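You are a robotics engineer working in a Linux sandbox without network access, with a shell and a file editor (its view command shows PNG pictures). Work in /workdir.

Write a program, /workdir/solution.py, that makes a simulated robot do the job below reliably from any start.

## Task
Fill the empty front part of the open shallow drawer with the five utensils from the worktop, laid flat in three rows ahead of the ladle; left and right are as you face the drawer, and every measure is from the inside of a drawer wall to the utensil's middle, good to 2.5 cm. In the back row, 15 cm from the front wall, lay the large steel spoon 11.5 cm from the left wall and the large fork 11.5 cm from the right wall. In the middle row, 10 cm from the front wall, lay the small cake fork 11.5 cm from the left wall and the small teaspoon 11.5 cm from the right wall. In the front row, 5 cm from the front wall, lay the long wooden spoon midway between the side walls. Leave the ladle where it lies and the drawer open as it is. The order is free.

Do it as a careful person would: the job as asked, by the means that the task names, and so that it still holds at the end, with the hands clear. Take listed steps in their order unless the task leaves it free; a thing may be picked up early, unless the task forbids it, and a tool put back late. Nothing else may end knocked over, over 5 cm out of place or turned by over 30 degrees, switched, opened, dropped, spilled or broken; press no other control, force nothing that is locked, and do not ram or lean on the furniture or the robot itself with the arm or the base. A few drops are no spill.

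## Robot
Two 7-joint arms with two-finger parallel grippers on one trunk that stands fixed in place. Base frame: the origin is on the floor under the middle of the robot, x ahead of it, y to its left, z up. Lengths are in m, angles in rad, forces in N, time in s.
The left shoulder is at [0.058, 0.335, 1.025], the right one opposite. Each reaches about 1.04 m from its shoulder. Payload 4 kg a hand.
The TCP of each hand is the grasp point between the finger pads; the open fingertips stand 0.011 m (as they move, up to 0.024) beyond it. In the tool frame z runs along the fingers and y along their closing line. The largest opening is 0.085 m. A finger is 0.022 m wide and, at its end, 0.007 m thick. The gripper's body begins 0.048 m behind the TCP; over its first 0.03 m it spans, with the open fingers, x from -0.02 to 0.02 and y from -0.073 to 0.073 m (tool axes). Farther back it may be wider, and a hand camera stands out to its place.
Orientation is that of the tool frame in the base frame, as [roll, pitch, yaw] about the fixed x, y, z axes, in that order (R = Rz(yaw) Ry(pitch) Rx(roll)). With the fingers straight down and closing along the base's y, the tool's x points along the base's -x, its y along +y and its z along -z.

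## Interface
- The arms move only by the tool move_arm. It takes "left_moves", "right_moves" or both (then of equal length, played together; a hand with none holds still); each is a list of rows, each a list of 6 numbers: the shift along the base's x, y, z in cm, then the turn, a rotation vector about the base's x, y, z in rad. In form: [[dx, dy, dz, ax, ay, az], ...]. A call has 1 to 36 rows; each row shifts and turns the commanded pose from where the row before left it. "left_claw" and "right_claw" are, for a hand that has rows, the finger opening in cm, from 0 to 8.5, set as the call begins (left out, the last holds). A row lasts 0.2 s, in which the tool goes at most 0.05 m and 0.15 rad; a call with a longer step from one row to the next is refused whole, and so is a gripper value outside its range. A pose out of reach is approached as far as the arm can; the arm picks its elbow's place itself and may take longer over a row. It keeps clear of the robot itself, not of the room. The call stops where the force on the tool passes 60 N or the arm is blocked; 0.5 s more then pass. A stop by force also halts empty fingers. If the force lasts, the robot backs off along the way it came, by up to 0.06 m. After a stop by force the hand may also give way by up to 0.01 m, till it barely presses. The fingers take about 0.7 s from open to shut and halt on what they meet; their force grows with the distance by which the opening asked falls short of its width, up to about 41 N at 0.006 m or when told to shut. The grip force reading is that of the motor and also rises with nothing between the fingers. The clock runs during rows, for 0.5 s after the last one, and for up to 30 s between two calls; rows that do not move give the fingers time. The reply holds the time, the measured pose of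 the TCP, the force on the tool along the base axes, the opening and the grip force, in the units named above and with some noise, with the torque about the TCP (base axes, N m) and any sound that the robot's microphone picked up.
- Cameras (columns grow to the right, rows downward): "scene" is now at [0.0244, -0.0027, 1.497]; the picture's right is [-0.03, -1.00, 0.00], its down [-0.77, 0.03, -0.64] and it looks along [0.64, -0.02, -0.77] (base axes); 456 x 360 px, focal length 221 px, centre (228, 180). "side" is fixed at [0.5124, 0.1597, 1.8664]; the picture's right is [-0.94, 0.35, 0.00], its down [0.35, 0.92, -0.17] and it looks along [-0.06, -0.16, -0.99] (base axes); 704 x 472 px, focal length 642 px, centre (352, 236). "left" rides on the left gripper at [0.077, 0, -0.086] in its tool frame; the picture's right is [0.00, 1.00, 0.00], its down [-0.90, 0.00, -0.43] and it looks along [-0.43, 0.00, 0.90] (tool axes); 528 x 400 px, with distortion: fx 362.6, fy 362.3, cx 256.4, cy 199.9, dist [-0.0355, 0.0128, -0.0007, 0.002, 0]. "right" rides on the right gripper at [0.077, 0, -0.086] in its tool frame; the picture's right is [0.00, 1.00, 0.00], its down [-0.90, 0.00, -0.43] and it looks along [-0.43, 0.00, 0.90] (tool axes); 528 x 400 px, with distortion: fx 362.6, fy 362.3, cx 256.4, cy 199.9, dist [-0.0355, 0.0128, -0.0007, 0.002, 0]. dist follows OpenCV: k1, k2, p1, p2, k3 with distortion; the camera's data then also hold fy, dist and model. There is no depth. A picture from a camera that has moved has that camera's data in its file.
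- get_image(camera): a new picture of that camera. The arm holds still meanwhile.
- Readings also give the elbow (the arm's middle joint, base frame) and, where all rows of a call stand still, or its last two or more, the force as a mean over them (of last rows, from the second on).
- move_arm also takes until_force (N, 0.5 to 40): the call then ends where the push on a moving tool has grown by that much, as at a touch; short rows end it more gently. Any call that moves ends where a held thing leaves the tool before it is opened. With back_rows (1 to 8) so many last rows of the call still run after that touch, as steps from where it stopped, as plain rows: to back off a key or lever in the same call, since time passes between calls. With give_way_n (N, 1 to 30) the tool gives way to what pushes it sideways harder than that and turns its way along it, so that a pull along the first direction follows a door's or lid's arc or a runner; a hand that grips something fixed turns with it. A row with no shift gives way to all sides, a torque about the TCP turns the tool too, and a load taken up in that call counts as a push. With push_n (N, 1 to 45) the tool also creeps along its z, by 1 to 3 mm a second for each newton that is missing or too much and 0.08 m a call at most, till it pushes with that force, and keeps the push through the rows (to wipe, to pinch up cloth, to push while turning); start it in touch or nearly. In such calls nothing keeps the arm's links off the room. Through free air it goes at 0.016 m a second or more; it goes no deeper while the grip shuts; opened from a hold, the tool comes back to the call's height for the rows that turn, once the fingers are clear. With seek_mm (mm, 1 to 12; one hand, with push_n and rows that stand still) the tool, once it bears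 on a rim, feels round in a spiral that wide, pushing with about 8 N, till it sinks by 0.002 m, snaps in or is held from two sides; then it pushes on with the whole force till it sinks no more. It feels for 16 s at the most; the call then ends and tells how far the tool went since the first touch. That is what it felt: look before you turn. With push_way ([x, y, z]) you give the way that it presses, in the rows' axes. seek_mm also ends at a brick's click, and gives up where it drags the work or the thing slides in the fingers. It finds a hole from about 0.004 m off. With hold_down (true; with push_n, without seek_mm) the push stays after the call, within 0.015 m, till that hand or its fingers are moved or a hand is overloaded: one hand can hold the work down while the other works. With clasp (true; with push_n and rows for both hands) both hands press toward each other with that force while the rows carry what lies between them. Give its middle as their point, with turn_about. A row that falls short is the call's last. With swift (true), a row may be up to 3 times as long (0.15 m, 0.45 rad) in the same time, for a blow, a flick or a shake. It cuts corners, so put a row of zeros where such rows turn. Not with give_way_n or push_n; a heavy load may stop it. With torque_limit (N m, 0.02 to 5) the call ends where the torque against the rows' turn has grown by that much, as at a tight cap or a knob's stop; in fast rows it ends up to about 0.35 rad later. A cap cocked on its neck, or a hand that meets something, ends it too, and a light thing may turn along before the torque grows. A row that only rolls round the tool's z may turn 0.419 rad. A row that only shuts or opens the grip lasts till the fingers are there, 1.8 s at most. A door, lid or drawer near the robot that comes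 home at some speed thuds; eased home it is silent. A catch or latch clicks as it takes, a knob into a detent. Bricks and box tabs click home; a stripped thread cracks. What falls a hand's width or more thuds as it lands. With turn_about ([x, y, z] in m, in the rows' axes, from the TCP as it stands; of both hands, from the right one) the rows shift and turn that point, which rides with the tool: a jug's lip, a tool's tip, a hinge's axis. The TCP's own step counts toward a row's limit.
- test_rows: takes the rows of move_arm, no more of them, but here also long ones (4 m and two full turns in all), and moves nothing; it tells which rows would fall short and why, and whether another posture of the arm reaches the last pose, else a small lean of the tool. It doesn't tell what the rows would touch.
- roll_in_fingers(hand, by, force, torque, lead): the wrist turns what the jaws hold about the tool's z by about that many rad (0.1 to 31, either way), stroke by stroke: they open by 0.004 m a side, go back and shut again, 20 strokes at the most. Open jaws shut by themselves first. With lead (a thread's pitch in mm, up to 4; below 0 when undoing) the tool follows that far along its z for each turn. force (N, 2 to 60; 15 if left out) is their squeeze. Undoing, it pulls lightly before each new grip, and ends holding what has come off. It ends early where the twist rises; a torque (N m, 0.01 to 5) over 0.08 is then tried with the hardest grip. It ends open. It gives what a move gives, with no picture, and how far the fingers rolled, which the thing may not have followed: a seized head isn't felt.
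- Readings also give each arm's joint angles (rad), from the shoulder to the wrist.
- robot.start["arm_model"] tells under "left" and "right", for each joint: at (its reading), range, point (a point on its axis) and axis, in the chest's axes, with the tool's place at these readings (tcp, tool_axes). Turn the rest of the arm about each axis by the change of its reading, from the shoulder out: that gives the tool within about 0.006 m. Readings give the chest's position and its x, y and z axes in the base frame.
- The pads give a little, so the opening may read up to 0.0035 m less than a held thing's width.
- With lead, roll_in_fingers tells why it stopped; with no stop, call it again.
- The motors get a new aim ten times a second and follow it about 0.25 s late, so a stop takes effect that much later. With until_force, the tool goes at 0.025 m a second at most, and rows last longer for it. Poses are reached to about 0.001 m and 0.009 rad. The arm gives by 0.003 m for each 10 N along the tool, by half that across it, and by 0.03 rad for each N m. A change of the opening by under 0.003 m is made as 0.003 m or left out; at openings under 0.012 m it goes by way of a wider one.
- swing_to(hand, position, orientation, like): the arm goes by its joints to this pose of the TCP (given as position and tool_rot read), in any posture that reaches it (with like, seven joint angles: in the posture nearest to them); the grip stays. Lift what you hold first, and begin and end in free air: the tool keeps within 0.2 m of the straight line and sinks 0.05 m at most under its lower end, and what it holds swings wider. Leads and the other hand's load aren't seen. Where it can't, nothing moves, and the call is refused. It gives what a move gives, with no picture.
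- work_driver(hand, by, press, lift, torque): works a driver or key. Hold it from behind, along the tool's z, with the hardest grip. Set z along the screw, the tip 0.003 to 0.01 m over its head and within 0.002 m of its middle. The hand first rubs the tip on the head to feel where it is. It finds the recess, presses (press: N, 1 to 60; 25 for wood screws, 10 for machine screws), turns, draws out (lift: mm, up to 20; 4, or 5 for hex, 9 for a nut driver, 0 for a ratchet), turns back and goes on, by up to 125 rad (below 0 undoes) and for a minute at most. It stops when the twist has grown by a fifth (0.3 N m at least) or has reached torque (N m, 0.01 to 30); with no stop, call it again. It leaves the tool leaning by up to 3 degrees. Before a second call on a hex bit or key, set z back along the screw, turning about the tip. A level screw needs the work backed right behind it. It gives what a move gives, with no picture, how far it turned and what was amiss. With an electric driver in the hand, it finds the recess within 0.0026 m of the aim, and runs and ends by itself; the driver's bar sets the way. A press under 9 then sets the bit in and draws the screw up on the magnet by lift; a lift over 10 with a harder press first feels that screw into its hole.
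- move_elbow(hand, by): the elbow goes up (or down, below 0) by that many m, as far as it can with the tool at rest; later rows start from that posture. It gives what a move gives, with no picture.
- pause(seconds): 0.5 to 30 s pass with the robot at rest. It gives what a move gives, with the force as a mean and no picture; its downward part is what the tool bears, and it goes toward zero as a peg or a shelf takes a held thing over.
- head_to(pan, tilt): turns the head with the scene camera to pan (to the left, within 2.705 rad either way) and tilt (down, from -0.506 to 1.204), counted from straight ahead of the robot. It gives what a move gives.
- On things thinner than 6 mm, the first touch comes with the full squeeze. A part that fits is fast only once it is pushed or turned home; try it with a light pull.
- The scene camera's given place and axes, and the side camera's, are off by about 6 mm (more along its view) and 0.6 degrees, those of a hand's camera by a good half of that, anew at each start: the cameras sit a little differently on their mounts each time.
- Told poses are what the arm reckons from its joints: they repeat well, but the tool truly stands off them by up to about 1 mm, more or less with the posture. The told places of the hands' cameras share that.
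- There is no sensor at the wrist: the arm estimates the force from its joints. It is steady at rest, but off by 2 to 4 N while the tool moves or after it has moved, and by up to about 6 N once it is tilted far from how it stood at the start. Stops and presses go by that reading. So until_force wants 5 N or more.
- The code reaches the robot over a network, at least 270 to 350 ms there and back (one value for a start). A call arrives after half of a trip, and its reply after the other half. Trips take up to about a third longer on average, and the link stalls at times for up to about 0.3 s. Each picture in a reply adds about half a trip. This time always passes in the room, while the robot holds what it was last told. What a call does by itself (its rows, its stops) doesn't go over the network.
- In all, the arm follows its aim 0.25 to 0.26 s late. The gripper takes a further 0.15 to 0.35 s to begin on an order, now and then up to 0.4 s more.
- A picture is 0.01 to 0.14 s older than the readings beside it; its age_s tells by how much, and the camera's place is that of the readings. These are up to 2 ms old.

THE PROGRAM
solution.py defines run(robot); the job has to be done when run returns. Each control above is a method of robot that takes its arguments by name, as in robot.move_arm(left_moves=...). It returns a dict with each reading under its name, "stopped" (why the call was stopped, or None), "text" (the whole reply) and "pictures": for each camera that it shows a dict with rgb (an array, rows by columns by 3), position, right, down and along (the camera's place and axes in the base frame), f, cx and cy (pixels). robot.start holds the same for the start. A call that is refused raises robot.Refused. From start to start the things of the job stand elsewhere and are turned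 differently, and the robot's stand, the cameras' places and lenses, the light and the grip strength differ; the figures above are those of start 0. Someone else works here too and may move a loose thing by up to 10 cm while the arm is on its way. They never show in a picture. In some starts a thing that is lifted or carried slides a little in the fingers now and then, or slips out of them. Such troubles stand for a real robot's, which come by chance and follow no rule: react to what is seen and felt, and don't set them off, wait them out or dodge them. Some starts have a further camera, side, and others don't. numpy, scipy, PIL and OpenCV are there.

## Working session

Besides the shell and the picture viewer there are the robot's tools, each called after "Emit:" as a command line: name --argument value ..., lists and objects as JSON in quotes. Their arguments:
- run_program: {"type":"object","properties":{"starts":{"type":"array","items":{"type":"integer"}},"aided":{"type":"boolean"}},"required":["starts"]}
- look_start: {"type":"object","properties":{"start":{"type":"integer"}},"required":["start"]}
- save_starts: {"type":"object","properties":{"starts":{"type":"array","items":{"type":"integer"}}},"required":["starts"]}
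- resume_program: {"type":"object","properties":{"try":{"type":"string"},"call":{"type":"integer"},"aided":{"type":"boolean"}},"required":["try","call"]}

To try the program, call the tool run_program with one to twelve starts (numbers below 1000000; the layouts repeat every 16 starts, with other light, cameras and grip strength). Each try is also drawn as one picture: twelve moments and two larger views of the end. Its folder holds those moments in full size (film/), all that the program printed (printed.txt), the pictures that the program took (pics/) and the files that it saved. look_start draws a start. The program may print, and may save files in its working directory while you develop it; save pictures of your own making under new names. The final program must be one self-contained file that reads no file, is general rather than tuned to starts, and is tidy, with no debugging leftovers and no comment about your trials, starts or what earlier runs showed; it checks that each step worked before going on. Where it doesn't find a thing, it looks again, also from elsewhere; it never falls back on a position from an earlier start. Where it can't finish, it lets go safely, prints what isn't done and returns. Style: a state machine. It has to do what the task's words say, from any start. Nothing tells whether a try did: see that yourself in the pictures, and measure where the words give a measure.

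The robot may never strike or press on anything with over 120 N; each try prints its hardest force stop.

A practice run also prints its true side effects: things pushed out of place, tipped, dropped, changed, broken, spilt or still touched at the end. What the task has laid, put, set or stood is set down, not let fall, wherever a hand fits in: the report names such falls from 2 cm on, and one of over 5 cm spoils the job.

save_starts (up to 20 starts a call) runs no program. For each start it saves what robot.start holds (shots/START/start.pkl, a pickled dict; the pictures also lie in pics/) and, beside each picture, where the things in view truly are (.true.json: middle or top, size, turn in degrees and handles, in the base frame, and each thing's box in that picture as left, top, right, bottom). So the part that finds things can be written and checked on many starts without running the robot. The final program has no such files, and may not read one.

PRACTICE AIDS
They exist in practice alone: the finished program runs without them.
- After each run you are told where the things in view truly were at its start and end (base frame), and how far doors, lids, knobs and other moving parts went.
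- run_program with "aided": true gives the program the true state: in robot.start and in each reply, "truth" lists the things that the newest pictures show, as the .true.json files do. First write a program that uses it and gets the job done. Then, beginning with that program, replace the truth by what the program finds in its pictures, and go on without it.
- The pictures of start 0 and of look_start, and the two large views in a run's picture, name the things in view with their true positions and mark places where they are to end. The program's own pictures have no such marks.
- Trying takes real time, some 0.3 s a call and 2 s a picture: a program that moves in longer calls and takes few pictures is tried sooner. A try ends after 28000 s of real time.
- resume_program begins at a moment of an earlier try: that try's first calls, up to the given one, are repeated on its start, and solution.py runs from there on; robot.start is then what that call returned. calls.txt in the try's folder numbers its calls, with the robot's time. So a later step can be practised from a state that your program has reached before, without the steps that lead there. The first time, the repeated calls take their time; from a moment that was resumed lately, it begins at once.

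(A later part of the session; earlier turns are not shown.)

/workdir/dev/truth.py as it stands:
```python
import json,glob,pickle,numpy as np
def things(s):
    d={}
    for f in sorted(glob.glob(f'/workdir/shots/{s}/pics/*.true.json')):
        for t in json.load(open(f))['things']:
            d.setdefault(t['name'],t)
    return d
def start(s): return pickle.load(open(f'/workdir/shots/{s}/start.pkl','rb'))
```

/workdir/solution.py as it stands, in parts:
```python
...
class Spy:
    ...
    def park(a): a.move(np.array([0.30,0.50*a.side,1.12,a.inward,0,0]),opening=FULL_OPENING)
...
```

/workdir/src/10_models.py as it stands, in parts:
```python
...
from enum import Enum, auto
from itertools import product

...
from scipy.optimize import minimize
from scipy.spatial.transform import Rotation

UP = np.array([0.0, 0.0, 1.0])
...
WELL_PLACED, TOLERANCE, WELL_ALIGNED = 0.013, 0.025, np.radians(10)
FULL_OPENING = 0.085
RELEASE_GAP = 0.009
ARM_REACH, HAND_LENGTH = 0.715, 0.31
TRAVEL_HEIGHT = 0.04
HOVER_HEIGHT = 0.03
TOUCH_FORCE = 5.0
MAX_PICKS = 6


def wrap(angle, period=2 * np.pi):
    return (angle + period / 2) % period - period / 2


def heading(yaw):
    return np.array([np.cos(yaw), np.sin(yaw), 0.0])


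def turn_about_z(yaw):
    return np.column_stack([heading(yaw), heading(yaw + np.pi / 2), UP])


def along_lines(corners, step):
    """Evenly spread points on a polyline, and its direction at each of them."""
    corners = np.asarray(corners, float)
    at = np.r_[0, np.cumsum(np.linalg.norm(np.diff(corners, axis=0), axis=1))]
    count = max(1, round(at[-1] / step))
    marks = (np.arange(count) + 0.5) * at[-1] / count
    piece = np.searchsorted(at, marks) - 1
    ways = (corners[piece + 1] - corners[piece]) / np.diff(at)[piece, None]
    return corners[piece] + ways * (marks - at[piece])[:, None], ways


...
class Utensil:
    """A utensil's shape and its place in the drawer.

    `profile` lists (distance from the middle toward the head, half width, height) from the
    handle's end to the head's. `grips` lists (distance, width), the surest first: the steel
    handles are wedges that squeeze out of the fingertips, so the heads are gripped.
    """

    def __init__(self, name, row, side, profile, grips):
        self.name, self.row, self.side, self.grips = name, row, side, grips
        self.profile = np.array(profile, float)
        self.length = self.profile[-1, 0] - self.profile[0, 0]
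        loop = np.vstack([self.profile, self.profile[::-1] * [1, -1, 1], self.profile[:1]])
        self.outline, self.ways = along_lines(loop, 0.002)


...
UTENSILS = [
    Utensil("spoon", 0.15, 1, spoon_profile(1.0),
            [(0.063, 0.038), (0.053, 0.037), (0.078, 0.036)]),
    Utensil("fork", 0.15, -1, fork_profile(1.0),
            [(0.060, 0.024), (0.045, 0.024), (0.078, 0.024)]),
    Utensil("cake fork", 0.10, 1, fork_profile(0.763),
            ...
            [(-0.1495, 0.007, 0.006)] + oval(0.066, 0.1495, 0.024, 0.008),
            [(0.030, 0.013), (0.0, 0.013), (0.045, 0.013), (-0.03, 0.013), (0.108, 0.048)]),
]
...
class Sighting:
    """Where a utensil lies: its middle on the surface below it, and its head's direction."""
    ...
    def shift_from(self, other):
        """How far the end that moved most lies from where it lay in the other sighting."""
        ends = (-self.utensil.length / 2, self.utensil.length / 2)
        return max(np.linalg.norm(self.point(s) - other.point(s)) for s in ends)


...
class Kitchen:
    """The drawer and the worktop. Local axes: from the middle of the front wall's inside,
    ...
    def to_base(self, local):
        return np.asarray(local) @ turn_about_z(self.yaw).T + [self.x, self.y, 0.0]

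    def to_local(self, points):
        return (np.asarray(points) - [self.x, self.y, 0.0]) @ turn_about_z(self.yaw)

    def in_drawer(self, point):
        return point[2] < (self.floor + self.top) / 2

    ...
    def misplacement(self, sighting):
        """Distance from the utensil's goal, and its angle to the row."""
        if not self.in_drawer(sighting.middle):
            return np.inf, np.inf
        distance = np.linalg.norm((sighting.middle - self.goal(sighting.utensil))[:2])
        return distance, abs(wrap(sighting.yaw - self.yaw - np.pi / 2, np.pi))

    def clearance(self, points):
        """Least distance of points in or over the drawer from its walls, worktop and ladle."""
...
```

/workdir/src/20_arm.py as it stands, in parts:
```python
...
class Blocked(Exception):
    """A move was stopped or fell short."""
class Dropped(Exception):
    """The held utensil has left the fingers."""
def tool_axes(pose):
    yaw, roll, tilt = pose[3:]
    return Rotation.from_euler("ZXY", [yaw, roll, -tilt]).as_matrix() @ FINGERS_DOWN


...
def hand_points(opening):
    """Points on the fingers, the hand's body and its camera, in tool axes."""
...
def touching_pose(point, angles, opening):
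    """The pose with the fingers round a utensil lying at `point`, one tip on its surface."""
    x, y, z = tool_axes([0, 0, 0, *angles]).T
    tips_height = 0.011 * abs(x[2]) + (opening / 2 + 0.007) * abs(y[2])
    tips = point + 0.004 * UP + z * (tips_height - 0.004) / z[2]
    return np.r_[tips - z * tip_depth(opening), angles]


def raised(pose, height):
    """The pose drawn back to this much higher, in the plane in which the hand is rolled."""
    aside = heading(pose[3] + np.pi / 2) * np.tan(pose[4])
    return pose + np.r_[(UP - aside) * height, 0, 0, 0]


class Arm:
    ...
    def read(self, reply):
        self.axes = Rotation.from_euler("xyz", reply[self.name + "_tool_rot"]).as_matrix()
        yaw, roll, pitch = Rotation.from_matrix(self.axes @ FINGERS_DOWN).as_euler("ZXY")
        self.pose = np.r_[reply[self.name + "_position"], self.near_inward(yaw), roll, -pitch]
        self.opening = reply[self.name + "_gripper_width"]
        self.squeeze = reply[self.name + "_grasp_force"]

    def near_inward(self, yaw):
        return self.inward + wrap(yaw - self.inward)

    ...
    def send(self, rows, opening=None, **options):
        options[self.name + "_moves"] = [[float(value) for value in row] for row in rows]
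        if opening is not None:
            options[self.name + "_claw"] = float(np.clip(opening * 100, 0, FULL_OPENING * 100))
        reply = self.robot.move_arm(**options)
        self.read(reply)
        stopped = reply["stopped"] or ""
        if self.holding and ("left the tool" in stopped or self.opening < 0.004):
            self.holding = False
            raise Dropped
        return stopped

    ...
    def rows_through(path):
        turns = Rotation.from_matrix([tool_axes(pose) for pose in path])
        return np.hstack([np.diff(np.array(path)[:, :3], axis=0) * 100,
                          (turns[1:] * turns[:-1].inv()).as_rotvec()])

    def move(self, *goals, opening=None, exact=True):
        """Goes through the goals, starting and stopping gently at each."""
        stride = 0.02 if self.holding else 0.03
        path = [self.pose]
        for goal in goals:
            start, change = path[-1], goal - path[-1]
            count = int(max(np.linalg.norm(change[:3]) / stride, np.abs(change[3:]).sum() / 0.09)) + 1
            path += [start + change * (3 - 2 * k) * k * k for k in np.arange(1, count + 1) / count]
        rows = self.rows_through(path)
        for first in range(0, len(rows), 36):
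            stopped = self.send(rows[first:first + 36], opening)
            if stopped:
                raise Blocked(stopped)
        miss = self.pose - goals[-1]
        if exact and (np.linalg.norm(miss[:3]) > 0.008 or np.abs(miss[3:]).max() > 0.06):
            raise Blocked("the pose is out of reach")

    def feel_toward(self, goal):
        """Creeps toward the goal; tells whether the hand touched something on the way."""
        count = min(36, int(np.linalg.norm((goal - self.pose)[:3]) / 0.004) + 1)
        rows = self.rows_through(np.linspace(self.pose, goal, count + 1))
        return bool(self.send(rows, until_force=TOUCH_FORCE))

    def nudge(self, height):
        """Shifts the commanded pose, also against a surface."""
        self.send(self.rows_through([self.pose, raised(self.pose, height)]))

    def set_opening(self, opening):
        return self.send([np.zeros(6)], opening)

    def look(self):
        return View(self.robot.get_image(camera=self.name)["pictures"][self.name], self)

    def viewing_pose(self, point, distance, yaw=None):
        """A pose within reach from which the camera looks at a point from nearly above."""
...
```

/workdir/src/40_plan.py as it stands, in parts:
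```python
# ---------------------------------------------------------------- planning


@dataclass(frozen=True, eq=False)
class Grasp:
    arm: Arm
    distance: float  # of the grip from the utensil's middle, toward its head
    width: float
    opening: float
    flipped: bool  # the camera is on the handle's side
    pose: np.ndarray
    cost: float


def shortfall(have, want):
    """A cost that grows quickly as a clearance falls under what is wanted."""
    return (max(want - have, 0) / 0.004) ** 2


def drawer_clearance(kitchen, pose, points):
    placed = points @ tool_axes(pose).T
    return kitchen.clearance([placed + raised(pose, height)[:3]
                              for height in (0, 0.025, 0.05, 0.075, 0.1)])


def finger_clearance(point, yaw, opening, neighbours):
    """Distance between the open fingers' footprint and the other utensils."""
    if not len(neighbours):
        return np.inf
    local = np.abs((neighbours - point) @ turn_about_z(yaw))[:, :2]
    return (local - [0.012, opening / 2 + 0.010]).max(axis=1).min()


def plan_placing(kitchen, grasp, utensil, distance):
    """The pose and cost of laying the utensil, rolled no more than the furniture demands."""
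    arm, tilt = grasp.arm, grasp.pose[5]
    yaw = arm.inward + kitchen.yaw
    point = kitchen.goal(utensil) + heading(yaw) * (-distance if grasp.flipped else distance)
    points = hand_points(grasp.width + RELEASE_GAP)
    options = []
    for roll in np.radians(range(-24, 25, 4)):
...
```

```bash
cd /workdir && python3 - <<'EOF'
import re
p='src/10_models.py'; s=open(p).read()
s=s.replace('''    handles are wedges that squeeze out of the fingertips, so the heads are gripped.
    """

    def __init__(self, name, row, side, profile, grips):
        self.name, self.row, self.side, self.grips = name, row, side, grips
''','''    handles are wedges that squeeze out of the fingertips, so the heads are gripped.
    A utensil that `settles` rolls flat by itself when a leaning hand sets it down.
    """

    def __init__(self, name, row, side, profile, grips, settles=True):
        self.name, self.row, self.side = name, row, side
        self.grips, self.settles = grips, settles
''')
s=s.replace('''(-0.03, 0.013), (0.108, 0.048)]),''','''(-0.03, 0.013)], settles=False),''')
open(p,'w').write(s)

p='src/20_arm.py'; s=open(p).read()
s=s.replace('''    def feel_toward(self, goal):
        """Creeps toward the goal; tells whether the hand touched something on the way."""
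        count = min(36, int(np.linalg.norm((goal - self.pose)[:3]) / 0.004) + 1)
        rows = self.rows_through(np.linspace(self.pose, goal, count + 1))
        return bool(self.send(rows, until_force=TOUCH_FORCE))

    def nudge(self, height):
        """Shifts the commanded pose, also against a surface."""
        self.send(self.rows_through([self.pose, raised(self.pose, height)]))
''','''    def feel_through(self, *goals):
        """Creeps through the goals; tells whether the hand touched something on the way."""
        path = [self.pose]
        for goal in goals:
            count = min(18, int(np.linalg.norm((goal - path[-1])[:3]) / 0.004) + 1)
            path += list(np.linspace(path[-1], goal, count + 1)[1:])
        return bool(self.send(self.rows_through(path), until_force=TOUCH_FORCE))

    def nudge(self, height):
        """Shifts the commanded pose up or down, also against a surface."""
        self.send(self.rows_through([self.pose, lifted(self.pose, height)]))
''')
s=s.replace('''def raised(pose, height):
    """The pose drawn back to this much higher, in the plane in which the hand is rolled."""
''','''def lifted(pose, height):
    return pose + np.r_[UP * height, 0, 0, 0]


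def drawn_back(pose, height):
    """The pose this much higher, reached along the fingers as far as the hand is rolled."""
''')
s=s.replace('''    def look(self):''','''    def park(self):
        self.move(np.array([0.30, 0.50 * self.side, 1.12, self.inward, 0, 0]), opening=FULL_OPENING)

    def look(self):''')
open(p,'w').write(s)

open('src/40_plan.py','w').write('''# ---------------------------------------------------------------- planning


@dataclass(frozen=True, eq=False)
class Plan:
    """How one arm takes a utensil and lays it down again."""
    arm: Arm
    distance: float  # of the grip from the utensil's middle, toward its head
    width: float
    opening: float
    flipped: bool  # the camera is on the handle's side
    pick: np.ndarray
    cost: float
    goal: np.ndarray = None
    place: np.ndarray = None


def shortfall(have, want):
    """A cost that grows quickly as a clearance falls under what is wanted."""
    return (max(want - have, 0) / 0.004) ** 2


def drawer_clearance(kitchen, pose, opening):
    """The hand's least distance from the furniture on its way down to a pose in the drawer."""
    points = hand_points(opening) @ tool_axes(pose).T
    return kitchen.clearance([points + drawn_back(pose, height)[:3]
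                              for height in (0, 0.025, 0.05, 0.075, 0.1)])


def finger_clearance(point, yaw, opening, neighbours):
    """Distance between the open fingers' footprint and the other utensils."""
    if not len(neighbours):
        return np.inf
    local = np.abs((neighbours - point) @ turn_about_z(yaw))[:, :2]
    return (local - [0.012, opening / 2 + 0.010]).max(axis=1).min()


def ways_to_pick(kitchen, arms, sighting, others, failed_grips):
    """Every arm, grip and lean by which the utensil can be taken, as plans without a goal."""
    in_drawer = kitchen.in_drawer(sighting.middle)
    neighbours = [other.outline() for other in others
                  if kitchen.in_drawer(other.middle) == in_drawer]
    neighbours = np.vstack(neighbours) if neighbours else []
    for rank, (distance, width) in enumerate(sighting.utensil.grips):
        point = sighting.point(distance)
        crowding, opening = min(
            (shortfall(finger_clearance(point, sighting.yaw, width + gap, neighbours), 0.005)
             + 0.2 * shortfall(gap, 0.018), width + gap) for gap in (0.009, 0.012, 0.015, 0.018))
        grip_cost = 0.5 * rank + crowding + 1.2 * failed_grips.count(distance)
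        for arm, flipped in product(arms, (False, True)):
            yaw = arm.near_inward(sighting.yaw + flipped * np.pi)
            if abs(yaw - arm.inward) > np.radians(100):
                continue
            for roll, tilt in product(np.radians(range(-32, 33, 4)), np.radians(range(-24, 25, 8))):
                pick = touching_pose(point, (yaw, roll, tilt), opening)
                overreach = arm.overreach(drawn_back(pick, TRAVEL_HEIGHT))
                # A roll lifts one fingertip off the surface, the more so on a wide grip.
                cost = (grip_cost + shortfall(-overreach, 0.0) + 2 * overreach + 1.5 * abs(tilt)
                        + 2 * abs(roll) + (roll * (width + 0.007) / 0.004) ** 2)
                yield Plan(arm, distance, width, opening, flipped, pick, cost)


def way_to_place(kitchen, plan, goal, rolls):
    """The cost and pose of laying a utensil down, rolled no more than the furniture demands."""
    yaw = plan.arm.inward + kitchen.yaw
    point = goal + heading(yaw) * (-plan.distance if plan.flipped else plan.distance)
    options = []
    for roll in rolls:
        place = touching_pose(point, (yaw, roll, plan.pick[5]), plan.width)
        cost = shortfall(-plan.arm.overreach(place), 0.0) + 2 * abs(roll)
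        if kitchen.in_drawer(goal):
            cost += shortfall(drawer_clearance(kitchen, place, plan.width + RELEASE_GAP), 0.015)
        options.append((cost, place))
    return min(options, key=lambda option: option[0])


def best_plan(kitchen, picks, sighting, goal):
    best, placings = None, {}
    for plan in picks:
        if best is not None and plan.cost > best.cost:
            break
        rolls = np.radians(range(-24, 25, 4)) if sighting.utensil.settles else [plan.pick[4]]
        key = plan.arm.name, plan.distance, plan.flipped, plan.pick[5], rolls[0]
        if key not in placings:
            placings[key] = way_to_place(kitchen, plan, goal, rolls)
        cost, place = placings[key]
        if kitchen.in_drawer(sighting.middle):
            cost += shortfall(drawer_clearance(kitchen, plan.pick, plan.opening), 0.01)
        if best is None or plan.cost + cost < best.cost:
            best = replace(plan, cost=plan.cost + cost, goal=goal, place=place)
    return best


def free_spot(kitchen, sighting, others):
    """A place at the worktop's front where a utensil can lie along the edge, clear of others."""
    def cost(spot):
        outline = Sighting(sighting.utensil, spot, kitchen.yaw - np.pi / 2).outline()
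        gaps = [cdist(outline, other.outline()).min() for other in others]
        return shortfall(min(gaps, default=1.0), 0.03) + np.linalg.norm(spot - sighting.middle)

    return min((kitchen.to_base([kitchen.edge + 0.055, v, kitchen.top])
                for v in (-0.3, -0.2, -0.12, 0.12, 0.2, 0.3)), key=cost)


def make_plan(kitchen, arms, sighting, others, failed_grips):
    """The best way to lay a utensil at its goal. One that does not settle has to be taken with
    the lean with which it is laid; if it lies too far off for that, it is first brought nearer."""
    picks = sorted(ways_to_pick(kitchen, arms, sighting, others, failed_grips),
                   key=lambda plan: plan.cost)
    plan = best_plan(kitchen, picks, sighting, kitchen.goal(sighting.utensil))
    far = kitchen.to_local(sighting.middle)[0] > kitchen.edge + 0.075
    if far and not sighting.utensil.settles and plan.cost > picks[0].cost + 5:
        return best_plan(kitchen, picks, sighting, free_spot(kitchen, sighting, others))
    return plan


''')
p='src/10_models.py'; s=open(p).read()
s=s.replace('from scipy.spatial.transform','from scipy.spatial.distance import cdist\nfrom scipy.spatial.transform').replace('TRAVEL_HEIGHT = 0.04\n','TRAVEL_HEIGHT = 0.04\n')
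open(p,'w').write(s)
EOF
cat > src/50_job.py <<'EOF'
# ---------------------------------------------------------------- the job


class State(Enum):
    FIND_DRAWER = auto()
    SURVEY = auto()
    CHOOSE = auto()
    APPROACH = auto()
    GRIP = auto()
    CARRY = auto()
    SET_DOWN = auto()
    CHECK = auto()
    SEARCH = auto()
    RECOVER = auto()
    INSPECT = auto()
    FINISH = auto()
    END = auto()


class Job:
    """Each state is the method of its name, and returns the state that comes next."""

    def __init__(self, robot):
        self.robot = robot
        self.arms = [Arm(robot, "left"), Arm(robot, "right")]
        self.arm = None  # the one at work; the other is parked
        self.kitchen = None
        self.seen = {}
        self.tries = dict.fromkeys(UTENSILS, 0)
        self.failed_grips = {utensil: [] for utensil in UTENSILS}
        self.utensil = self.plan = None
        self.inspected = False

    def run(self):
        state = State.FIND_DRAWER
        for step in count():
            if state is State.END:
                return
            if step >= MAX_STEPS and not (self.arm and self.arm.holding):
                state = State.FINISH
            try:
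                state = getattr(self, state.name.lower())()
            except (Blocked, Dropped, self.robot.Refused) as trouble:
                print(f"{state.name}: {trouble}")
                state = State.RECOVER if self.kitchen else State.FINISH

    # ------------------------------------------------------------ helpers

    def use(self, arm):
        if self.arm not in (None, arm):
            self.rise()
            self.arm.park()
        self.arm = arm

    def nearer_arm(self, point):
        return self.arms[0] if point[1] > 0 else self.arms[1]

    def rise(self):
        """Draws the hand back until it is well over the worktop."""
        height = self.kitchen.top + 0.08 - self.arm.pose[2] if self.kitchen else 0
        if height > 0.002:
            self.arm.move(drawn_back(self.arm.pose, height), exact=False)

    def view_of(self, point, distance, yaw=None):
        self.rise()
        self.arm.move(self.arm.viewing_pose(point, distance, yaw), opening=FULL_OPENING, exact=False)
        return self.arm.look()

    def note(self, view):
        """Notes the utensils that a view shows, and returns them."""
        sightings = find_utensils(view, self.kitchen)
        self.seen.update({sighting.utensil: sighting for sighting in sightings})
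        return [sighting.utensil for sighting in sightings]

    def look_at(self, point, yaw=None):
        distance = DRAWER_VIEW if self.kitchen.in_drawer(point) else WORKTOP_VIEW
        return self.note(self.view_of(point, distance, yaw))

    def sweep(self, places, wanted):
        """Looks at one place after the other until the wanted utensils have been seen."""
        for place in places:
            if all(utensil in self.seen for utensil in wanted):
                break
            self.use(self.nearer_arm(place))
            self.look_at(place)

    def drawer_views(self, kitchen, spread):
        """One view of each half of the drawer, beginning with the arm at work."""
        views = []
        for arm in sorted(self.arms, key=lambda arm: arm is not self.arm):
            self.use(arm)
            views.append(self.view_of(kitchen.to_base([0.11, spread * arm.side, kitchen.floor]), 0.43))
        return views

    def replan(self, arms):
        others = [other for other in self.seen.values() if other.utensil is not self.utensil]
        self.plan = make_plan(self.kitchen, arms, self.seen[self.utensil], others,
                              self.failed_grips[self.utensil])

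    def is_laid(self, utensil, margin):
        if utensil not in self.seen:
            return False
        distance, angle = self.kitchen.misplacement(self.seen[utensil])
        return distance <= margin and angle <= WELL_ALIGNED

    def lower_and_release(self, place):
        """Sets the held utensil down by touch; tells whether it met a surface."""
        arm = self.arm
        arm.move(drawn_back(place, HOVER_HEIGHT))
        if not arm.feel_through(lifted(place, 0.008), lifted(place, -0.015)):
            return False
        arm.nudge(0.002)
        arm.holding = False
        arm.set_opening(arm.opening + RELEASE_GAP)
        arm.move(lifted(arm.pose, 0.008), drawn_back(place, HOVER_HEIGHT), exact=False)
        return True

    # ------------------------------------------------------------ states

    def find_drawer(self):
        for arm in self.arms:
            arm.park()
        for pan, tilt, spread in ((0.0, 0.95, 0.12), (0.25, 1.1, 0.17), (-0.25, 0.8, 0.07)):
            self.robot.head_to(pan=pan, tilt=tilt)
            overview = View(self.robot.get_image(camera="scene")["pictures"]["scene"])
            guess = locate_kitchen(overview)
            self.kitchen = fit_kitchen(self.drawer_views(guess, spread), guess)
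            if self.kitchen:
                return State.SURVEY
        return State.FINISH

    def survey(self):
        kitchen, side = self.kitchen, self.arm.side
        self.sweep([kitchen.to_base([kitchen.edge + 0.14, side * v, kitchen.top])
                    for v in (0.17, 0.04, -0.04, -0.17, -0.3)], UTENSILS)
        return State.CHOOSE

    def choose(self):
        open_jobs = [utensil for utensil in UTENSILS
                     if not self.is_laid(utensil, WELL_PLACED) and self.tries[utensil] < MAX_TRIES]
        if not open_jobs:
            return State.FINISH if self.inspected else State.INSPECT
        self.utensil, self.inspected = open_jobs[0], False
        self.tries[self.utensil] += 1
        return State.APPROACH if self.utensil in self.seen else State.SEARCH

    def approach(self):
        """Looks at the utensil from above, then again from just over the grip, as it may be moved."""
        self.replan(self.arms)
        self.use(self.plan.arm)
        if self.utensil not in self.look_at(self.seen[self.utensil].middle, self.plan.pick[3]):
            return State.SEARCH
        if self.is_laid(self.utensil, WELL_PLACED):
            return State.CHOOSE
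        self.replan(self.arms)
        self.use(self.plan.arm)
        sighting, plan = self.seen[self.utensil], self.plan
        over = drawn_back(plan.pick, self.kitchen.top - sighting.middle[2] + 0.06)
        self.arm.move(over, drawn_back(plan.pick, HOVER_HEIGHT), opening=plan.opening)
        nearby = follow_utensil(self.arm.look(), sighting)
        if nearby is None:
            print(f"The {self.utensil.name} is no longer where it was.")
            return State.CHOOSE
        self.seen[self.utensil] = nearby
        point = nearby.point(plan.distance)
        angles = plan.pick[3:] + [wrap(nearby.yaw - sighting.yaw), 0, 0]
        self.plan = replace(plan, pick=touching_pose(point, angles, plan.opening))
        return State.GRIP

    def grip(self):
        arm, plan = self.arm, self.plan
        arm.move(drawn_back(plan.pick, 0.016))
        if arm.feel_through(lifted(plan.pick, 0.006), lifted(plan.pick, -0.015)):
            error = arm.pose[2] - plan.pick[2]
            # The fingers close in the rolled plane, so the lower one has to follow the surface.
            arm.nudge(-0.003 - (plan.opening - plan.width) / 2 * abs(np.sin(plan.pick[4])))
            arm.set_opening(0.0)
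            if abs(arm.opening - plan.width + 0.001) < 0.004:
                arm.holding = True
                self.kitchen = self.kitchen.lifted(error)
                self.seen = {utensil: replace(sighting, middle=sighting.middle + error * UP)
                             for utensil, sighting in self.seen.items()}
                self.plan = replace(plan, pick=lifted(plan.pick, error), goal=plan.goal + error * UP,
                                    place=lifted(plan.place, error))
                return State.CARRY
            arm.nudge(0.004)
            arm.set_opening(plan.opening)
        print(f"The grip on the {self.utensil.name} failed.")
        self.failed_grips[self.utensil].append(plan.distance)
        return State.CHOOSE

    def carry(self):
        """Carries low, and leaves the worktop only where the drawer is below."""
        arm, plan, kitchen = self.arm, self.plan, self.kitchen
        level = kitchen.top + TRAVEL_HEIGHT
        start = drawn_back(plan.pick, level - self.seen[self.utensil].middle[2])
        end = drawn_back(plan.place, level - plan.goal[2])
        arm.move(lifted(plan.pick, 0.012), start, exact=False)
        u_start, u_end = kitchen.to_local([start[:3], end[:3]])[:, 0]
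        if u_start > kitchen.edge > u_end:
            crossing = start + (end - start) * max(u_start - kitchen.edge - 0.03, 0) / (u_start - u_end)
            u, v, z = kitchen.to_local(crossing[:3])
            if abs(v) > 0.16:
                arm.move(np.r_[kitchen.to_base([u, 0.14 * np.sign(v), z]), crossing[3:]], exact=False)
        arm.move(end)
        return State.SET_DOWN

    def set_down(self):
        if not self.lower_and_release(self.plan.place):
            raise Blocked("nothing was felt under the utensil")
        return State.CHECK

    def check(self):
        del self.seen[self.utensil]
        return State.CHOOSE if self.utensil in self.look_at(self.plan.goal) else State.SEARCH

    def search(self):
        """Looks for a lost utensil in the drawer and on the worktop, nearest to the hand first."""
        kitchen, hand = self.kitchen, self.arm.pose[:3]
        self.seen.pop(self.utensil, None)
        shift = 0.03 * (self.tries[self.utensil] % 3 - 1)
        places = [kitchen.to_base([0.11, v + shift, kitchen.floor]) for v in (-0.12, 0.0, 0.12)]
        places += [kitchen.to_base([kitchen.edge + u, v + shift, kitchen.top])
                   for u in (0.1, 0.2) for v in (-0.33, -0.2, -0.07, 0.07, 0.2, 0.33)]
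        self.sweep(sorted(places, key=lambda place: np.linalg.norm((place - hand)[:2])), [self.utensil])
        if self.utensil not in self.seen:
            self.tries[self.utensil] += MAX_TRIES // 3
        return State.CHOOSE

    def recover(self):
        """After a slip or a stop: puts back what is still held, and looks where things lie."""
        arm = self.arm
        self.rise()
        if arm.holding:
            height = self.kitchen.top + TRAVEL_HEIGHT - self.seen[self.utensil].middle[2]
            arm.move(drawn_back(self.plan.pick, height), exact=False)
            self.lower_and_release(self.plan.pick)
        return State.SEARCH if self.utensil else State.CHOOSE

    def inspect(self):
        """Measures the drawer and everything in it anew."""
        views = self.drawer_views(self.kitchen, 0.09)
        for view in views:
            self.note(view)
        self.inspected = True
        return State.CHOOSE

    def finish(self):
        if self.arm:
            self.rise()
            self.arm.park()
        missing = [utensil.name for utensil in UTENSILS if not self.is_laid(utensil, TOLERANCE)]
        print("Not laid in place: " + ", ".join(missing) if missing else "All five utensils are laid.")
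        return State.END


def run(robot):
    Job(robot).run()
EOF
python3 - <<'EOF'
p='/workdir/src/10_models.py'; s=open(p).read()
s=s.replace('from itertools import product','from itertools import count, product')
s=s.replace('MAX_PICKS = 6\n','WORKTOP_VIEW, DRAWER_VIEW = 0.32, 0.36\nMAX_TRIES, MAX_STEPS = 9, 300\n')
s=s.replace('''    def in_drawer(self, point):''','''    def lifted(self, height):
        return replace(self, floor=self.floor + height, top=self.top + height)

    def in_drawer(self, point):''')
s=s.replace('''    count = max(1, round(at[-1] / step))
    marks = (np.arange(count) + 0.5) * at[-1] / count''','''    number = max(1, round(at[-1] / step))
    marks = (np.arange(number) + 0.5) * at[-1] / number''')
open(p,'w').write(s)
p='/workdir/src/20_arm.py'; s=open(p).read()
s=s.replace('count = int(max','steps = int(max').replace('np.arange(1, count + 1) / count','np.arange(1, steps + 1) / steps').replace('count = min(18','steps = min(18').replace('goal, count + 1)','goal, steps + 1)')
s=s.replace('raise Dropped\n','raise Dropped("the utensil slipped out of the fingers")\n')
open(p,'w').write(s)
EOF
grep -n "count" src/20_arm.py
cat > dev/spy.py <<'EOF'


# ======== development wrapper
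import pickle, time as _time
LOG=[]; SPY=None
class Spy:
    def __init__(s,r): s.r=r; s.start=r.start; s.Refused=r.Refused; s.truth={}; s.now=[]; s.tag=''; s.t=0; s.last={}; s.note(r.start)
    def note(s,rep):
        if rep.get('truth') is not None: s.now=rep['truth']
        for t in rep.get('truth') or []: s.truth[t['name']]=t
    def move_arm(s,**k):
        rep=s.r.move_arm(**k); s.t=rep['time']; s.last={k:v for k,v in rep.items() if k not in('pictures','text','truth')}
        if rep['stopped'] and 'as much as was asked' not in rep['stopped']: print('   stop',rep['time'],rep['stopped'][:70])
        TRACE.append((s.tag,k,s.last))
        return rep
    def head_to(s,**k): return s.r.head_to(**k)
    def get_image(s,camera):
        rep=s.r.get_image(camera=camera); s.note(rep)
        p=dict(rep['pictures'][camera]); p['png']=cv2.imencode('.png',p.pop('rgb'))[1]
        LOG.append((s.tag,camera,p,dict(s.last,truth=rep.get('truth'),known=dict(s.truth),kitchen=vars(JOB.kitchen) if JOB.kitchen else None)))
        return rep
TRACE=[]; NOTES=[]
def _wrap(name):
    f=getattr(Job,name)
    def g(self):
        SPY.tag=name+':'+(self.utensil.name if self.utensil else '')
        t0=_time.process_time()
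        try: return f(self)
        finally:
            a,p=self.arm,self.plan
            NOTES.append(f'{SPY.t:6.1f} {SPY.tag} cpu {_time.process_time()-t0:.1f}'+(f' {a.name} s={p.distance} open={p.opening:.3f} w={a.opening:.4f} F={a.squeeze} pick={np.degrees(p.pick[3:]).round()} place={np.degrees(p.place[3:]).round()} cost={p.cost:.1f} top={self.kitchen.top:.4f}' if name=='grip' else ''))
    setattr(Job,name,g)
for _s in State:
    if _s is not State.END: _wrap(_s.name.lower())
def run(robot):
    global SPY,JOB
    SPY=Spy(robot); JOB=Job(SPY)
    try: JOB.run()
    finally:
        pickle.dump(LOG,open('log.pkl','wb')); pickle.dump(TRACE,open('trace.pkl','wb')); open('notes.txt','w').write('\n'.join(NOTES)+'\n')
EOF
cat > dev/truth_vision.py <<'EOF'
class View:
    def __init__(s,p,arm=None): s.p=p; s.arm=arm
def locate_kitchen(view):
    d=SPY.truth['pan unit drawer']['top']
    return Kitchen(d[0]-0.232,d[1],0.0,0.764,0.9,0.22)
def fit_kitchen(views,guess): return guess
def _sight(u,K):
    t=SPY.truth[u.name]; c=np.array(t['centre']); c[2]=K.top if c[2]>0.86 else K.floor
    return Sighting(u,c,np.radians(t['yaw']))
def _visible(view,s):
    p=view.p; d=s.outline()-p['position']; z=d@p['along']; x=p['cx']+p['f']*(d@p['right'])/z; y=p['cy']+p['f']*(d@p['down'])/z
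    return np.mean((x>0)&(x<528)&(y>0)&(y<400))
def find_utensils(view,K):
    names=[t['name'] for t in SPY.now]
    return [_sight(u,K) for u in UTENSILS if u.name in names and _visible(view,_sight(u,K))>0.8]
def follow_utensil(view,s):
    n=_sight(s.utensil,JOB.kitchen)
    if n.shift_from(s)>0.012:
        print('   MOVED',s.utensil.name,SPY.t,(n.middle-s.middle).round(3),round(np.degrees(n.yaw-s.yaw))); return None
    return n
_move=Arm.move
def _spy_move(self,*g,**k):
    _move(self,*g,**k)
    if self.holding:
        tag=SPY.tag; SPY.tag='held:'+JOB.utensil.name; self.look(); SPY.tag=tag; t=SPY.truth[JOB.utensil.name]
        NOTES.append(f"      held {SPY.t} {np.round((np.array(t['centre'])-self.pose[:3])@self.axes,4)} yaw {np.degrees(wrap(np.radians(t['yaw'])-self.pose[3],np.pi)):.0f} tilt {t['tilt']} w {self.opening} z {self.pose[2]:.3f}")
Arm.move=_spy_move


EOF
cat src/10_models.py > /tmp/a.py; echo >> /tmp/a.py; 
cat > dev/build_aided.sh <<'EOF'
cd /workdir; cat src/10_models.py src/20_arm.py dev/truth_vision.py src/40_plan.py src/50_job.py dev/spy.py > solution.py
EOF
sh dev/build_aided.sh; cat > dev/plantest.py <<'EOF'
import sys,time; sys.path.insert(0,'/workdir'); sys.path.insert(0,'/workdir/dev')
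from solution import *
from truth import things,start
class R: pass
for s in range(16):
    T=things(s); r=R(); r.start=start(s); arms=[Arm(r,'left'),Arm(r,'right')]
    d=T['pan unit drawer']['top']; K=Kitchen(d[0]-0.232,d[1],0.0,0.764,0.9,0.22)
    seen={u:Sighting(u,np.r_[T[u.name]['centre'][:2],0.9],np.radians(T[u.name]['yaw'])) for u in UTENSILS}
    out=[]; t0=time.time()
    for u in UTENSILS:
        while True:
            p=make_plan(K,arms,seen[u],[o for k,o in seen.items() if k is not u],[])
            out.append(f"{p.arm.name[0]} {p.distance:.3f} {np.degrees(p.pick[4:]).round().astype(int)}>{np.degrees(p.place[4]):.0f} c{p.cost:.1f}")
            seen[u]=Sighting(u,p.goal,-np.pi/2)
            if K.in_drawer(p.goal): break
    print(s,' | '.join(out),round(time.time()-t0,1))
EOF
python3 dev/plantest.py
```

```text
0 l 0.063 [0 0]>16 c0.4 | l 0.060 [0 0]>12 c0.4 | r 0.047 [0 0]>0 c-0.3 | r 0.044 [0 0]>0 c-0.1 | r 0.030 [ 0 24]>0 c0.6 | r 0.030 [16  0]>16 c2.9 0.8
1 l 0.063 [0 0]>16 c0.4 | l 0.060 [0 0]>12 c0.4 | r 0.047 [0 0]>0 c-0.2 | r 0.044 [0 0]>0 c0.2 | r 0.030 [-4 24]>-4 c1.1 | r 0.030 [16  0]>16 c3.0 0.7
2 l 0.063 [0 0]>16 c0.3 | l 0.060 [0 0]>12 c0.3 | r 0.047 [0 0]>0 c-0.2 | r 0.044 [0 0]>0 c-0.1 | l 0.030 [ 0 24]>0 c0.6 | l 0.030 [-16   0]>-16 c3.0 0.8
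3 l 0.063 [0 0]>16 c0.3 | l 0.060 [0 0]>12 c0.3 | r 0.047 [0 0]>0 c-0.3 | r 0.044 [0 0]>0 c-0.1 | r 0.030 [ 0 24]>0 c0.6 | l 0.030 [-16   0]>-16 c3.0 0.8
4 l 0.063 [0 0]>16 c0.4 | l 0.060 [0 0]>12 c0.4 | r 0.047 [0 0]>0 c-0.2 | r 0.044 [0 0]>0 c-0.0 | l 0.030 [ 8 16]>8 c1.5 | l 0.030 [-16   8]>-16 c3.3 0.7
5 l 0.063 [0 0]>16 c0.3 | l 0.060 [0 0]>12 c0.3 | r 0.047 [0 0]>0 c-0.3 | r 0.044 [0 0]>0 c-0.2 | r 0.030 [0 8]>0 c0.2 | l 0.030 [-16   0]>-16 c3.0 0.9
6 l 0.063 [0 0]>16 c0.2 | l 0.060 [0 0]>12 c0.2 | r 0.047 [0 0]>0 c-0.4 | r 0.044 [0 0]>0 c-0.2 | r 0.030 [0 0]>0 c-0.0 | l 0.030 [-16   0]>-16 c2.9 0.9
7 l 0.063 [0 0]>16 c0.2 | l 0.060 [0 0]>12 c0.2 | r 0.047 [0 0]>0 c-0.3 | r 0.044 [0 0]>0 c-0.1 | l 0.030 [ 0 24]>0 c0.7 | l 0.030 [-16   0]>-16 c3.0 0.8
8 l 0.063 [0 0]>16 c0.4 | l 0.060 [0 0]>12 c0.3 | r 0.047 [0 0]>0 c-0.2 | r 0.044 [0 0]>0 c-0.2 | r 0.030 [0 0]>0 c-0.0 | r 0.030 [16  0]>16 c2.9 0.8
9 l 0.078 [0 0]>16 c1.2 | l 0.060 [0 0]>12 c0.1 | r 0.047 [0 0]>0 c-0.3 | r 0.044 [0 0]>0 c-0.2 | r 0.030 [0 0]>0 c-0.0 | r 0.030 [16  0]>16 c2.9 0.9
10 l 0.063 [0 0]>16 c0.4 | l 0.060 [0 8]>12 c0.6 | r 0.047 [0 0]>0 c-0.2 | r 0.044 [0 0]>0 c-0.1 | r 0.030 [-4 24]>-4 c1.0 | r 0.030 [16  0]>16 c3.0 0.8
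11 l 0.063 [0 0]>16 c0.3 | l 0.060 [0 0]>12 c0.3 | r 0.047 [0 0]>0 c-0.3 | r 0.000 [0 0]>0 c0.9 | r 0.030 [0 0]>0 c-0.0 | r 0.030 [16  0]>16 c2.9 0.9
12 l 0.063 [0 0]>16 c0.2 | l 0.060 [0 0]>12 c0.2 | r 0.047 [0 0]>0 c-0.4 | r 0.044 [0 0]>0 c-0.2 | r 0.030 [0 8]>0 c0.2 | r 0.030 [16  0]>16 c2.9 0.8
13 l 0.063 [0 0]>16 c0.3 | l 0.060 [0 0]>12 c0.3 | r 0.047 [0 0]>0 c-0.3 | r 0.044 [0 0]>0 c-0.1 | r 0.030 [ 0 24]>0 c0.6 | r 0.030 [16  0]>16 c3.0 0.8
14 l 0.063 [0 0]>16 c0.2 | l 0.060 [0 0]>12 c0.2 | r 0.047 [0 0]>0 c-0.4 | r 0.044 [0 0]>0 c-0.3 | r 0.030 [0 0]>0 c-0.1 | r 0.030 [16  0]>16 c2.8 0.8
15 l 0.063 [0 0]>16 c0.4 | l 0.060 [0 0]>12 c0.3 | r 0.047 [0 0]>0 c-0.2 | r 0.044 [0 0]>0 c-0.1 | r 0.030 [-4 16]>-4 c0.8 | r 0.030 [16  0]>16 c3.1 0.7
```

```bash
cd /workdir && python3 - <<'EOF'
p='src/40_plan.py'; s=open(p).read()
s=s.replace('''                # A roll lifts one fingertip off the surface, the more so on a wide grip.
                cost = (grip_cost + shortfall(-overreach, 0.0) + 2 * overreach + 1.5 * abs(tilt)
                        + 2 * abs(roll) + (roll * (width + 0.007) / 0.004) ** 2)
''','''                # A lean lifts part of the fingertips off the surface, the more so on a wide grip.
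                cost = (grip_cost + shortfall(-overreach, 0.0) + 2 * overreach
                        + abs(tilt) + (3 * tilt) ** 2
                        + 2 * abs(roll) + (roll * (width + 0.007) / 0.004) ** 2)
''')
open(p,'w').write(s)
EOF
sh dev/build_aided.sh; python3 dev/plantest.py | cut -d'|' -f5-
```

```text
 r 0.030 [-4  8]>-4 c1.0 | r 0.030 [16  0]>16 c2.9 0.8
 r 0.030 [-8  8]>-8 c1.4 | r 0.030 [16  0]>16 c3.0 0.6
 l 0.000 [4 8]>4 c1.2 | l 0.030 [-16   0]>-16 c3.0 0.7
 r 0.030 [-8  8]>-8 c1.3 | l 0.030 [-16   0]>-16 c3.0 0.8
 l 0.030 [ 8 16]>8 c2.0 | l 0.030 [-16   8]>-16 c3.4 0.7
 r 0.030 [0 8]>0 c0.3 | l 0.030 [-16   0]>-16 c3.0 0.8
 r 0.030 [0 0]>0 c-0.0 | l 0.030 [-16   0]>-16 c2.9 0.8
 l 0.030 [8 8]>8 c1.3 | l 0.030 [-16   0]>-16 c3.0 0.7
 r 0.030 [0 0]>0 c-0.0 | r 0.030 [16  0]>16 c2.9 0.8
 r 0.030 [0 0]>0 c-0.0 | r 0.030 [16  0]>16 c2.9 0.8
 r 0.030 [-8  8]>-8 c1.4 | r 0.030 [16  0]>16 c3.0 0.7
 r 0.030 [0 0]>0 c-0.0 | r 0.030 [16  0]>16 c2.9 0.8
 r 0.030 [0 8]>0 c0.3 | r 0.030 [16  0]>16 c2.9 0.8
 r 0.030 [-8  0]>-8 c1.0 | r 0.030 [16  0]>16 c3.0 0.7
 r 0.030 [0 0]>0 c-0.1 | r 0.030 [16  0]>16 c2.8 0.7
 r 0.030 [-8  8]>-8 c1.3 | r 0.030 [16  0]>16 c3.1 0.7
```

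Emit:
run_program --starts '[1,4,10,11]' --aided true

```text
start 1: the program ran to its end; ended at 319 s after 189 calls; force stops 0; side effects: cake fork was let fall 3 cm into its place; picture: runs/010_start1/film.png
truly, at the start (base frame, m): spoon middle [0.616, 0.179, 0.905], turned -90.0 degrees; pan unit drawer top [0.543, -0.049, 0.764], turned -90.0 degrees; fork middle [0.685, 0.15, 0.905], turned -90.0 degrees; cake fork middle [0.6, -0.17, 0.905], turned -90.0 degrees; teaspoon middle [0.7, -0.11, 0.905], turned -90.0 degrees; wooden spoon middle [0.756, -0.08, 0.908], turned -90.0 degrees; utensil drawer middle [0.5, -0.049, 0.784], slid to 0.26 (shut 0.0, open 0.384); dishwasher power button middle [0.544, -0.353, 0.818], slid to -0.0 (shut 0.0, open 0.004); ladle middle [0.543, -0.114, 0.801], turned -90.0 degrees; dishwasher dial middle [0.535, -0.452, 0.818], turned to 0.0 degrees (shut 0.0, open 120.0)
truly, at the end (base frame, m): spoon middle [0.461, 0.063, 0.769], turned -93.0 degrees; pan unit drawer top [0.543, -0.049, 0.764], turned -90.0 degrees; fork middle [0.461, -0.159, 0.769], turned -91.0 degrees; cake fork middle [0.412, 0.061, 0.769], turned -90.0 degrees; teaspoon middle [0.412, -0.162, 0.769], turned -91.0 degrees; wooden spoon middle [0.361, -0.049, 0.772], turned -90.0 degrees; cooker oven dial middle [0.172, 0.532, 0.842], turned to -0.0 degrees (shut 0.0, open 260.0); dishwasher dial middle [0.535, -0.452, 0.818], turned to 0.0 degrees (shut 0.0, open 120.0)
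truly, parts that move: utensil drawer slides from 0 (shut) to 384 (open) mm: 260 at the start, 260 to 260 on the way, 260 at the end; dishwasher power button slides from 0 (shut) to 4 (open) mm: -0 at the start, -0 to -0 on the way, -0 at the end; dishwasher dial turns from 0 (shut) to 120 (open) degrees: 0 at the start, 0 to 0 on the way, 0 at the end; cooker oven dial turns from 0 (shut) to 260 (open) degrees: -0 at the start, -0 to -0 on the way, -0 at the end; foil drawer slides from 0 (shut) to 384 (open) mm: 0 at the start, 0 to 0 on the way, 0 at the end; pan cupboard door turns from 0 (shut) to 100 (open) degrees: 0 at the start, 0 to 0 on the way, 0 at the end
   MOVED fork 80.8 [-0.075 -0.005  0.   ] 10
The fork is no longer where it was.
   stop 96.5 stopped in row 3 (left hand): the held thing left the tool; the comman
CARRY: the utensil slipped out of the fingers
   stop 122.4 stopped in row 8 (left hand): the held thing left the tool; the comman
SET_DOWN: the utensil slipped out of the fingers
   stop 182.9 stopped in row 1 (right hand): the held thing left the tool; the comma
CARRY: the utensil slipped out of the fingers
   stop 266.6 stopped in row 3 (right hand): the held thing left the tool; the comma
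CARRY: the utensil slipped out of the fingers
All five utensils are laid.

start 4: the program ran to its end; ended at 266 s after 157 calls; force stops 0; side effects: none; picture: runs/010_start4/film.png
truly, at the start (base frame, m): spoon middle [0.598, 0.138, 0.905], turned -90.0 degrees; pan unit drawer top [0.543, 0.001, 0.764], turned -90.0 degrees; fork middle [0.687, 0.205, 0.905], turned -90.0 degrees; cake fork middle [0.592, -0.069, 0.905], turned -90.0 degrees; teaspoon middle [0.694, -0.075, 0.905], turned -90.0 degrees; wooden spoon middle [0.749, 0.066, 0.908], turned -90.0 degrees; ladle middle [0.543, -0.092, 0.801], turned -90.0 degrees; dishwasher power button middle [0.544, -0.303, 0.818], slid to -0.0 (shut 0.0, open 0.004); utensil drawer middle [0.5, 0.001, 0.784], slid to 0.26 (shut 0.0, open 0.384); dishwasher dial middle [0.535, -0.402, 0.818], turned to 0.0 degrees (shut 0.0, open 120.0)
truly, at the end (base frame, m): spoon middle [0.461, 0.113, 0.769], turned -92.0 degrees; pan unit drawer top [0.543, 0.001, 0.764], turned -90.0 degrees; fork middle [0.461, -0.111, 0.769], turned -90.0 degrees; cake fork middle [0.411, 0.112, 0.769], turned -90.0 degrees; teaspoon middle [0.411, -0.111, 0.769], turned -90.0 degrees; wooden spoon middle [0.361, 0.0, 0.772], turned -89.0 degrees; cooker oven dial middle [0.172, 0.582, 0.842], turned to -0.0 degrees (shut 0.0, open 260.0); dishwasher dial middle [0.535, -0.402, 0.818], turned to 0.0 degrees (shut 0.0, open 120.0); coffee filter basket middle [0.379, 0.877, 1.12], turned -130.0 degrees; coffee jug middle [0.378, 0.87, 1.008], turned 60.0 degrees
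truly, parts that move: dishwasher power button slides from 0 (shut) to 4 (open) mm: -0 at the start, -0 to -0 on the way, -0 at the end; utensil drawer slides from 0 (shut) to 384 (open) mm: 260 at the start, 260 to 260 on the way, 260 at the end; dishwasher dial turns from 0 (shut) to 120 (open) degrees: 0 at the start, 0 to 0 on the way, 0 at the end; cooker oven dial turns from 0 (shut) to 260 (open) degrees: -0 at the start, -0 to -0 on the way, -0 at the end; foil drawer slides from 0 (shut) to 384 (open) mm: 0 at the start, 0 to 0 on the way, 0 at the end; pan cupboard door turns from 0 (shut) to 100 (open) degrees: 0 at the start, 0 to 0 on the way, 0 at the end
   MOVED fork 76.9 [-0.012  0.075  0.   ] 0
The fork is no longer where it was.
All five utensils are laid.

start 10: the program ran to its end; ended at 262 s after 156 calls; force stops 0; side effects: none; picture: runs/010_start10/film.png
truly, at the start (base frame, m): spoon middle [0.587, 0.12, 0.905], turned -90.0 degrees; pan unit drawer top [0.543, 0.002, 0.764], turned -90.0 degrees; fork middle [0.673, 0.094, 0.905], turned -90.0 degrees; cake fork middle [0.602, -0.164, 0.905], turned -90.0 degrees; teaspoon middle [0.671, -0.175, 0.905], turned -90.0 degrees; wooden spoon middle [0.748, -0.053, 0.908], turned -90.0 degrees; utensil drawer middle [0.5, 0.002, 0.784], slid to 0.26 (shut 0.0, open 0.384); dishwasher power button middle [0.544, -0.303, 0.818], slid to -0.0 (shut 0.0, open 0.004)
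truly, at the end (base frame, m): spoon middle [0.462, 0.113, 0.769], turned -91.0 degrees; pan unit drawer top [0.543, 0.002, 0.764], turned -90.0 degrees; fork middle [0.462, -0.109, 0.769], turned -90.0 degrees; cake fork middle [0.412, 0.114, 0.769], turned -90.0 degrees; teaspoon middle [0.412, -0.109, 0.769], turned -91.0 degrees; wooden spoon middle [0.362, 0.003, 0.772], turned -90.0 degrees; cooker oven dial middle [0.172, 0.582, 0.842], turned to -0.0 degrees (shut 0.0, open 260.0); cooker front right knob middle [0.057, 0.582, 0.842], turned to 180.0 degrees (shut 180.0, open 0.0); dishwasher dial middle [0.535, -0.402, 0.818], turned to 0.0 degrees (shut 0.0, open 120.0)
truly, parts that move: utensil drawer slides from 0 (shut) to 384 (open) mm: 260 at the start, 259.9 to 260 on the way, 259.9 at the end; dishwasher power button slides from 0 (shut) to 4 (open) mm: -0 at the start, -0 to -0 on the way, -0 at the end; cooker oven dial turns from 0 (shut) to 260 (open) degrees: -0 at the start, -0 to -0 on the way, -0 at the end; cooker front right knob turns from 180 (shut) to 0 (open) degrees: 180 at the start, 180 to 180 on the way, 180 at the end; dishwasher dial turns from 0 (shut) to 120 (open) degrees: 0 at the start, 0 to 0 on the way, 0 at the end; foil drawer slides from 0 (shut) to 384 (open) mm: 0 at the start, 0 to 0 on the way, 0 at the end; pan cupboard door turns from 0 (shut) to 100 (open) degrees: 0 at the start, 0 to 0 on the way, 0 at the end
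   MOVED cake fork 116.0 [0.038 0.034 0.   ] 0
The cake fork is no longer where it was.
All five utensils are laid.

start 11: the program ran to its end; ended at 442 s after 246 calls; force stops 0; side effects: none; picture: runs/010_start11/film.png
truly, at the start (base frame, m): spoon middle [0.533, 0.105, 0.905], turned -90.0 degrees; pan unit drawer top [0.493, 0.001, 0.764], turned -90.0 degrees; fork middle [0.634, 0.12, 0.905], turned -90.0 degrees; cake fork middle [0.55, -0.12, 0.905], turned -90.0 degrees; teaspoon middle [0.63, -0.121, 0.905], turned -90.0 degrees; wooden spoon middle [0.684, -0.072, 0.908], turned -90.0 degrees; dishwasher power button middle [0.494, -0.303, 0.818], slid to -0.0 (shut 0.0, open 0.004); dishwasher dial middle [0.485, -0.402, 0.818], turned to 0.0 degrees (shut 0.0, open 120.0); ladle middle [0.493, 0.037, 0.801], turned -90.0 degrees; utensil drawer middle [0.45, 0.001, 0.784], slid to 0.26 (shut 0.0, open 0.384)
truly, at the end (base frame, m): spoon middle [0.421, 0.043, 0.768], turned -45.0 degrees; pan unit drawer top [0.501, 0.001, 0.764], turned -90.0 degrees; fork middle [0.412, -0.111, 0.769], turned -91.0 degrees; cake fork middle [0.362, 0.112, 0.771], turned -91.0 degrees; teaspoon middle [0.363, -0.112, 0.769], turned -92.0 degrees; wooden spoon middle [0.312, 0.001, 0.772], turned -90.0 degrees; cooker oven dial middle [0.122, 0.582, 0.842], turned to -0.0 degrees (shut 0.0, open 260.0); dishwasher dial middle [0.485, -0.402, 0.818], turned to 0.0 degrees (shut 0.0, open 120.0); cooker front right knob middle [0.007, 0.582, 0.842], turned to 180.0 degrees (shut 180.0, open 0.0)
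truly, parts that move: dishwasher power button slides from 0 (shut) to 4 (open) mm: -0 at the start, -0 to -0 on the way, -0 at the end; dishwasher dial turns from 0 (shut) to 120 (open) degrees: 0 at the start, 0 to 0 on the way, 0 at the end; utensil drawer slides from 0 (shut) to 384 (open) mm: 260 at the start, 252 to 260 on the way, 252 at the end; cooker oven dial turns from 0 (shut) to 260 (open) degrees: -0 at the start, -0 to -0 on the way, -0 at the end; cooker front right knob turns from 180 (shut) to 0 (open) degrees: 180 at the start, 180 to 180 on the way, 180 at the end; foil drawer slides from 0 (shut) to 384 (open) mm: 0 at the start, 0 to 0 on the way, 0 at the end; pan cupboard door turns from 0 (shut) to 100 (open) degrees: 0 at the start, 0 to 0 on the way, 0 at the end
   stop 53.3 stopped in row 10 (left hand): the held thing left the tool; the comma
CARRY: the utensil slipped out of the fingers
   stop 72.9 stopped in row 1 (left hand): the held thing left the tool; the comman
The grip on the spoon failed.
   stop 93.2 stopped in row 1 (left hand): the held thing left the tool; the comman
The grip on the spoon failed.
   stop 113.6 stopped in row 1 (left hand): the held thing left the tool; the comman
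The grip on the spoon failed.
The grip on the spoon failed.
The grip on the spoon failed.
The grip on the spoon failed.
The grip on the spoon failed.
The grip on the spoon failed.
   stop 331.1 stopped in row 9 (right hand): the held thing left the tool; the comma
CARRY: the utensil slipped out of the fingers
Not laid in place: spoon
```

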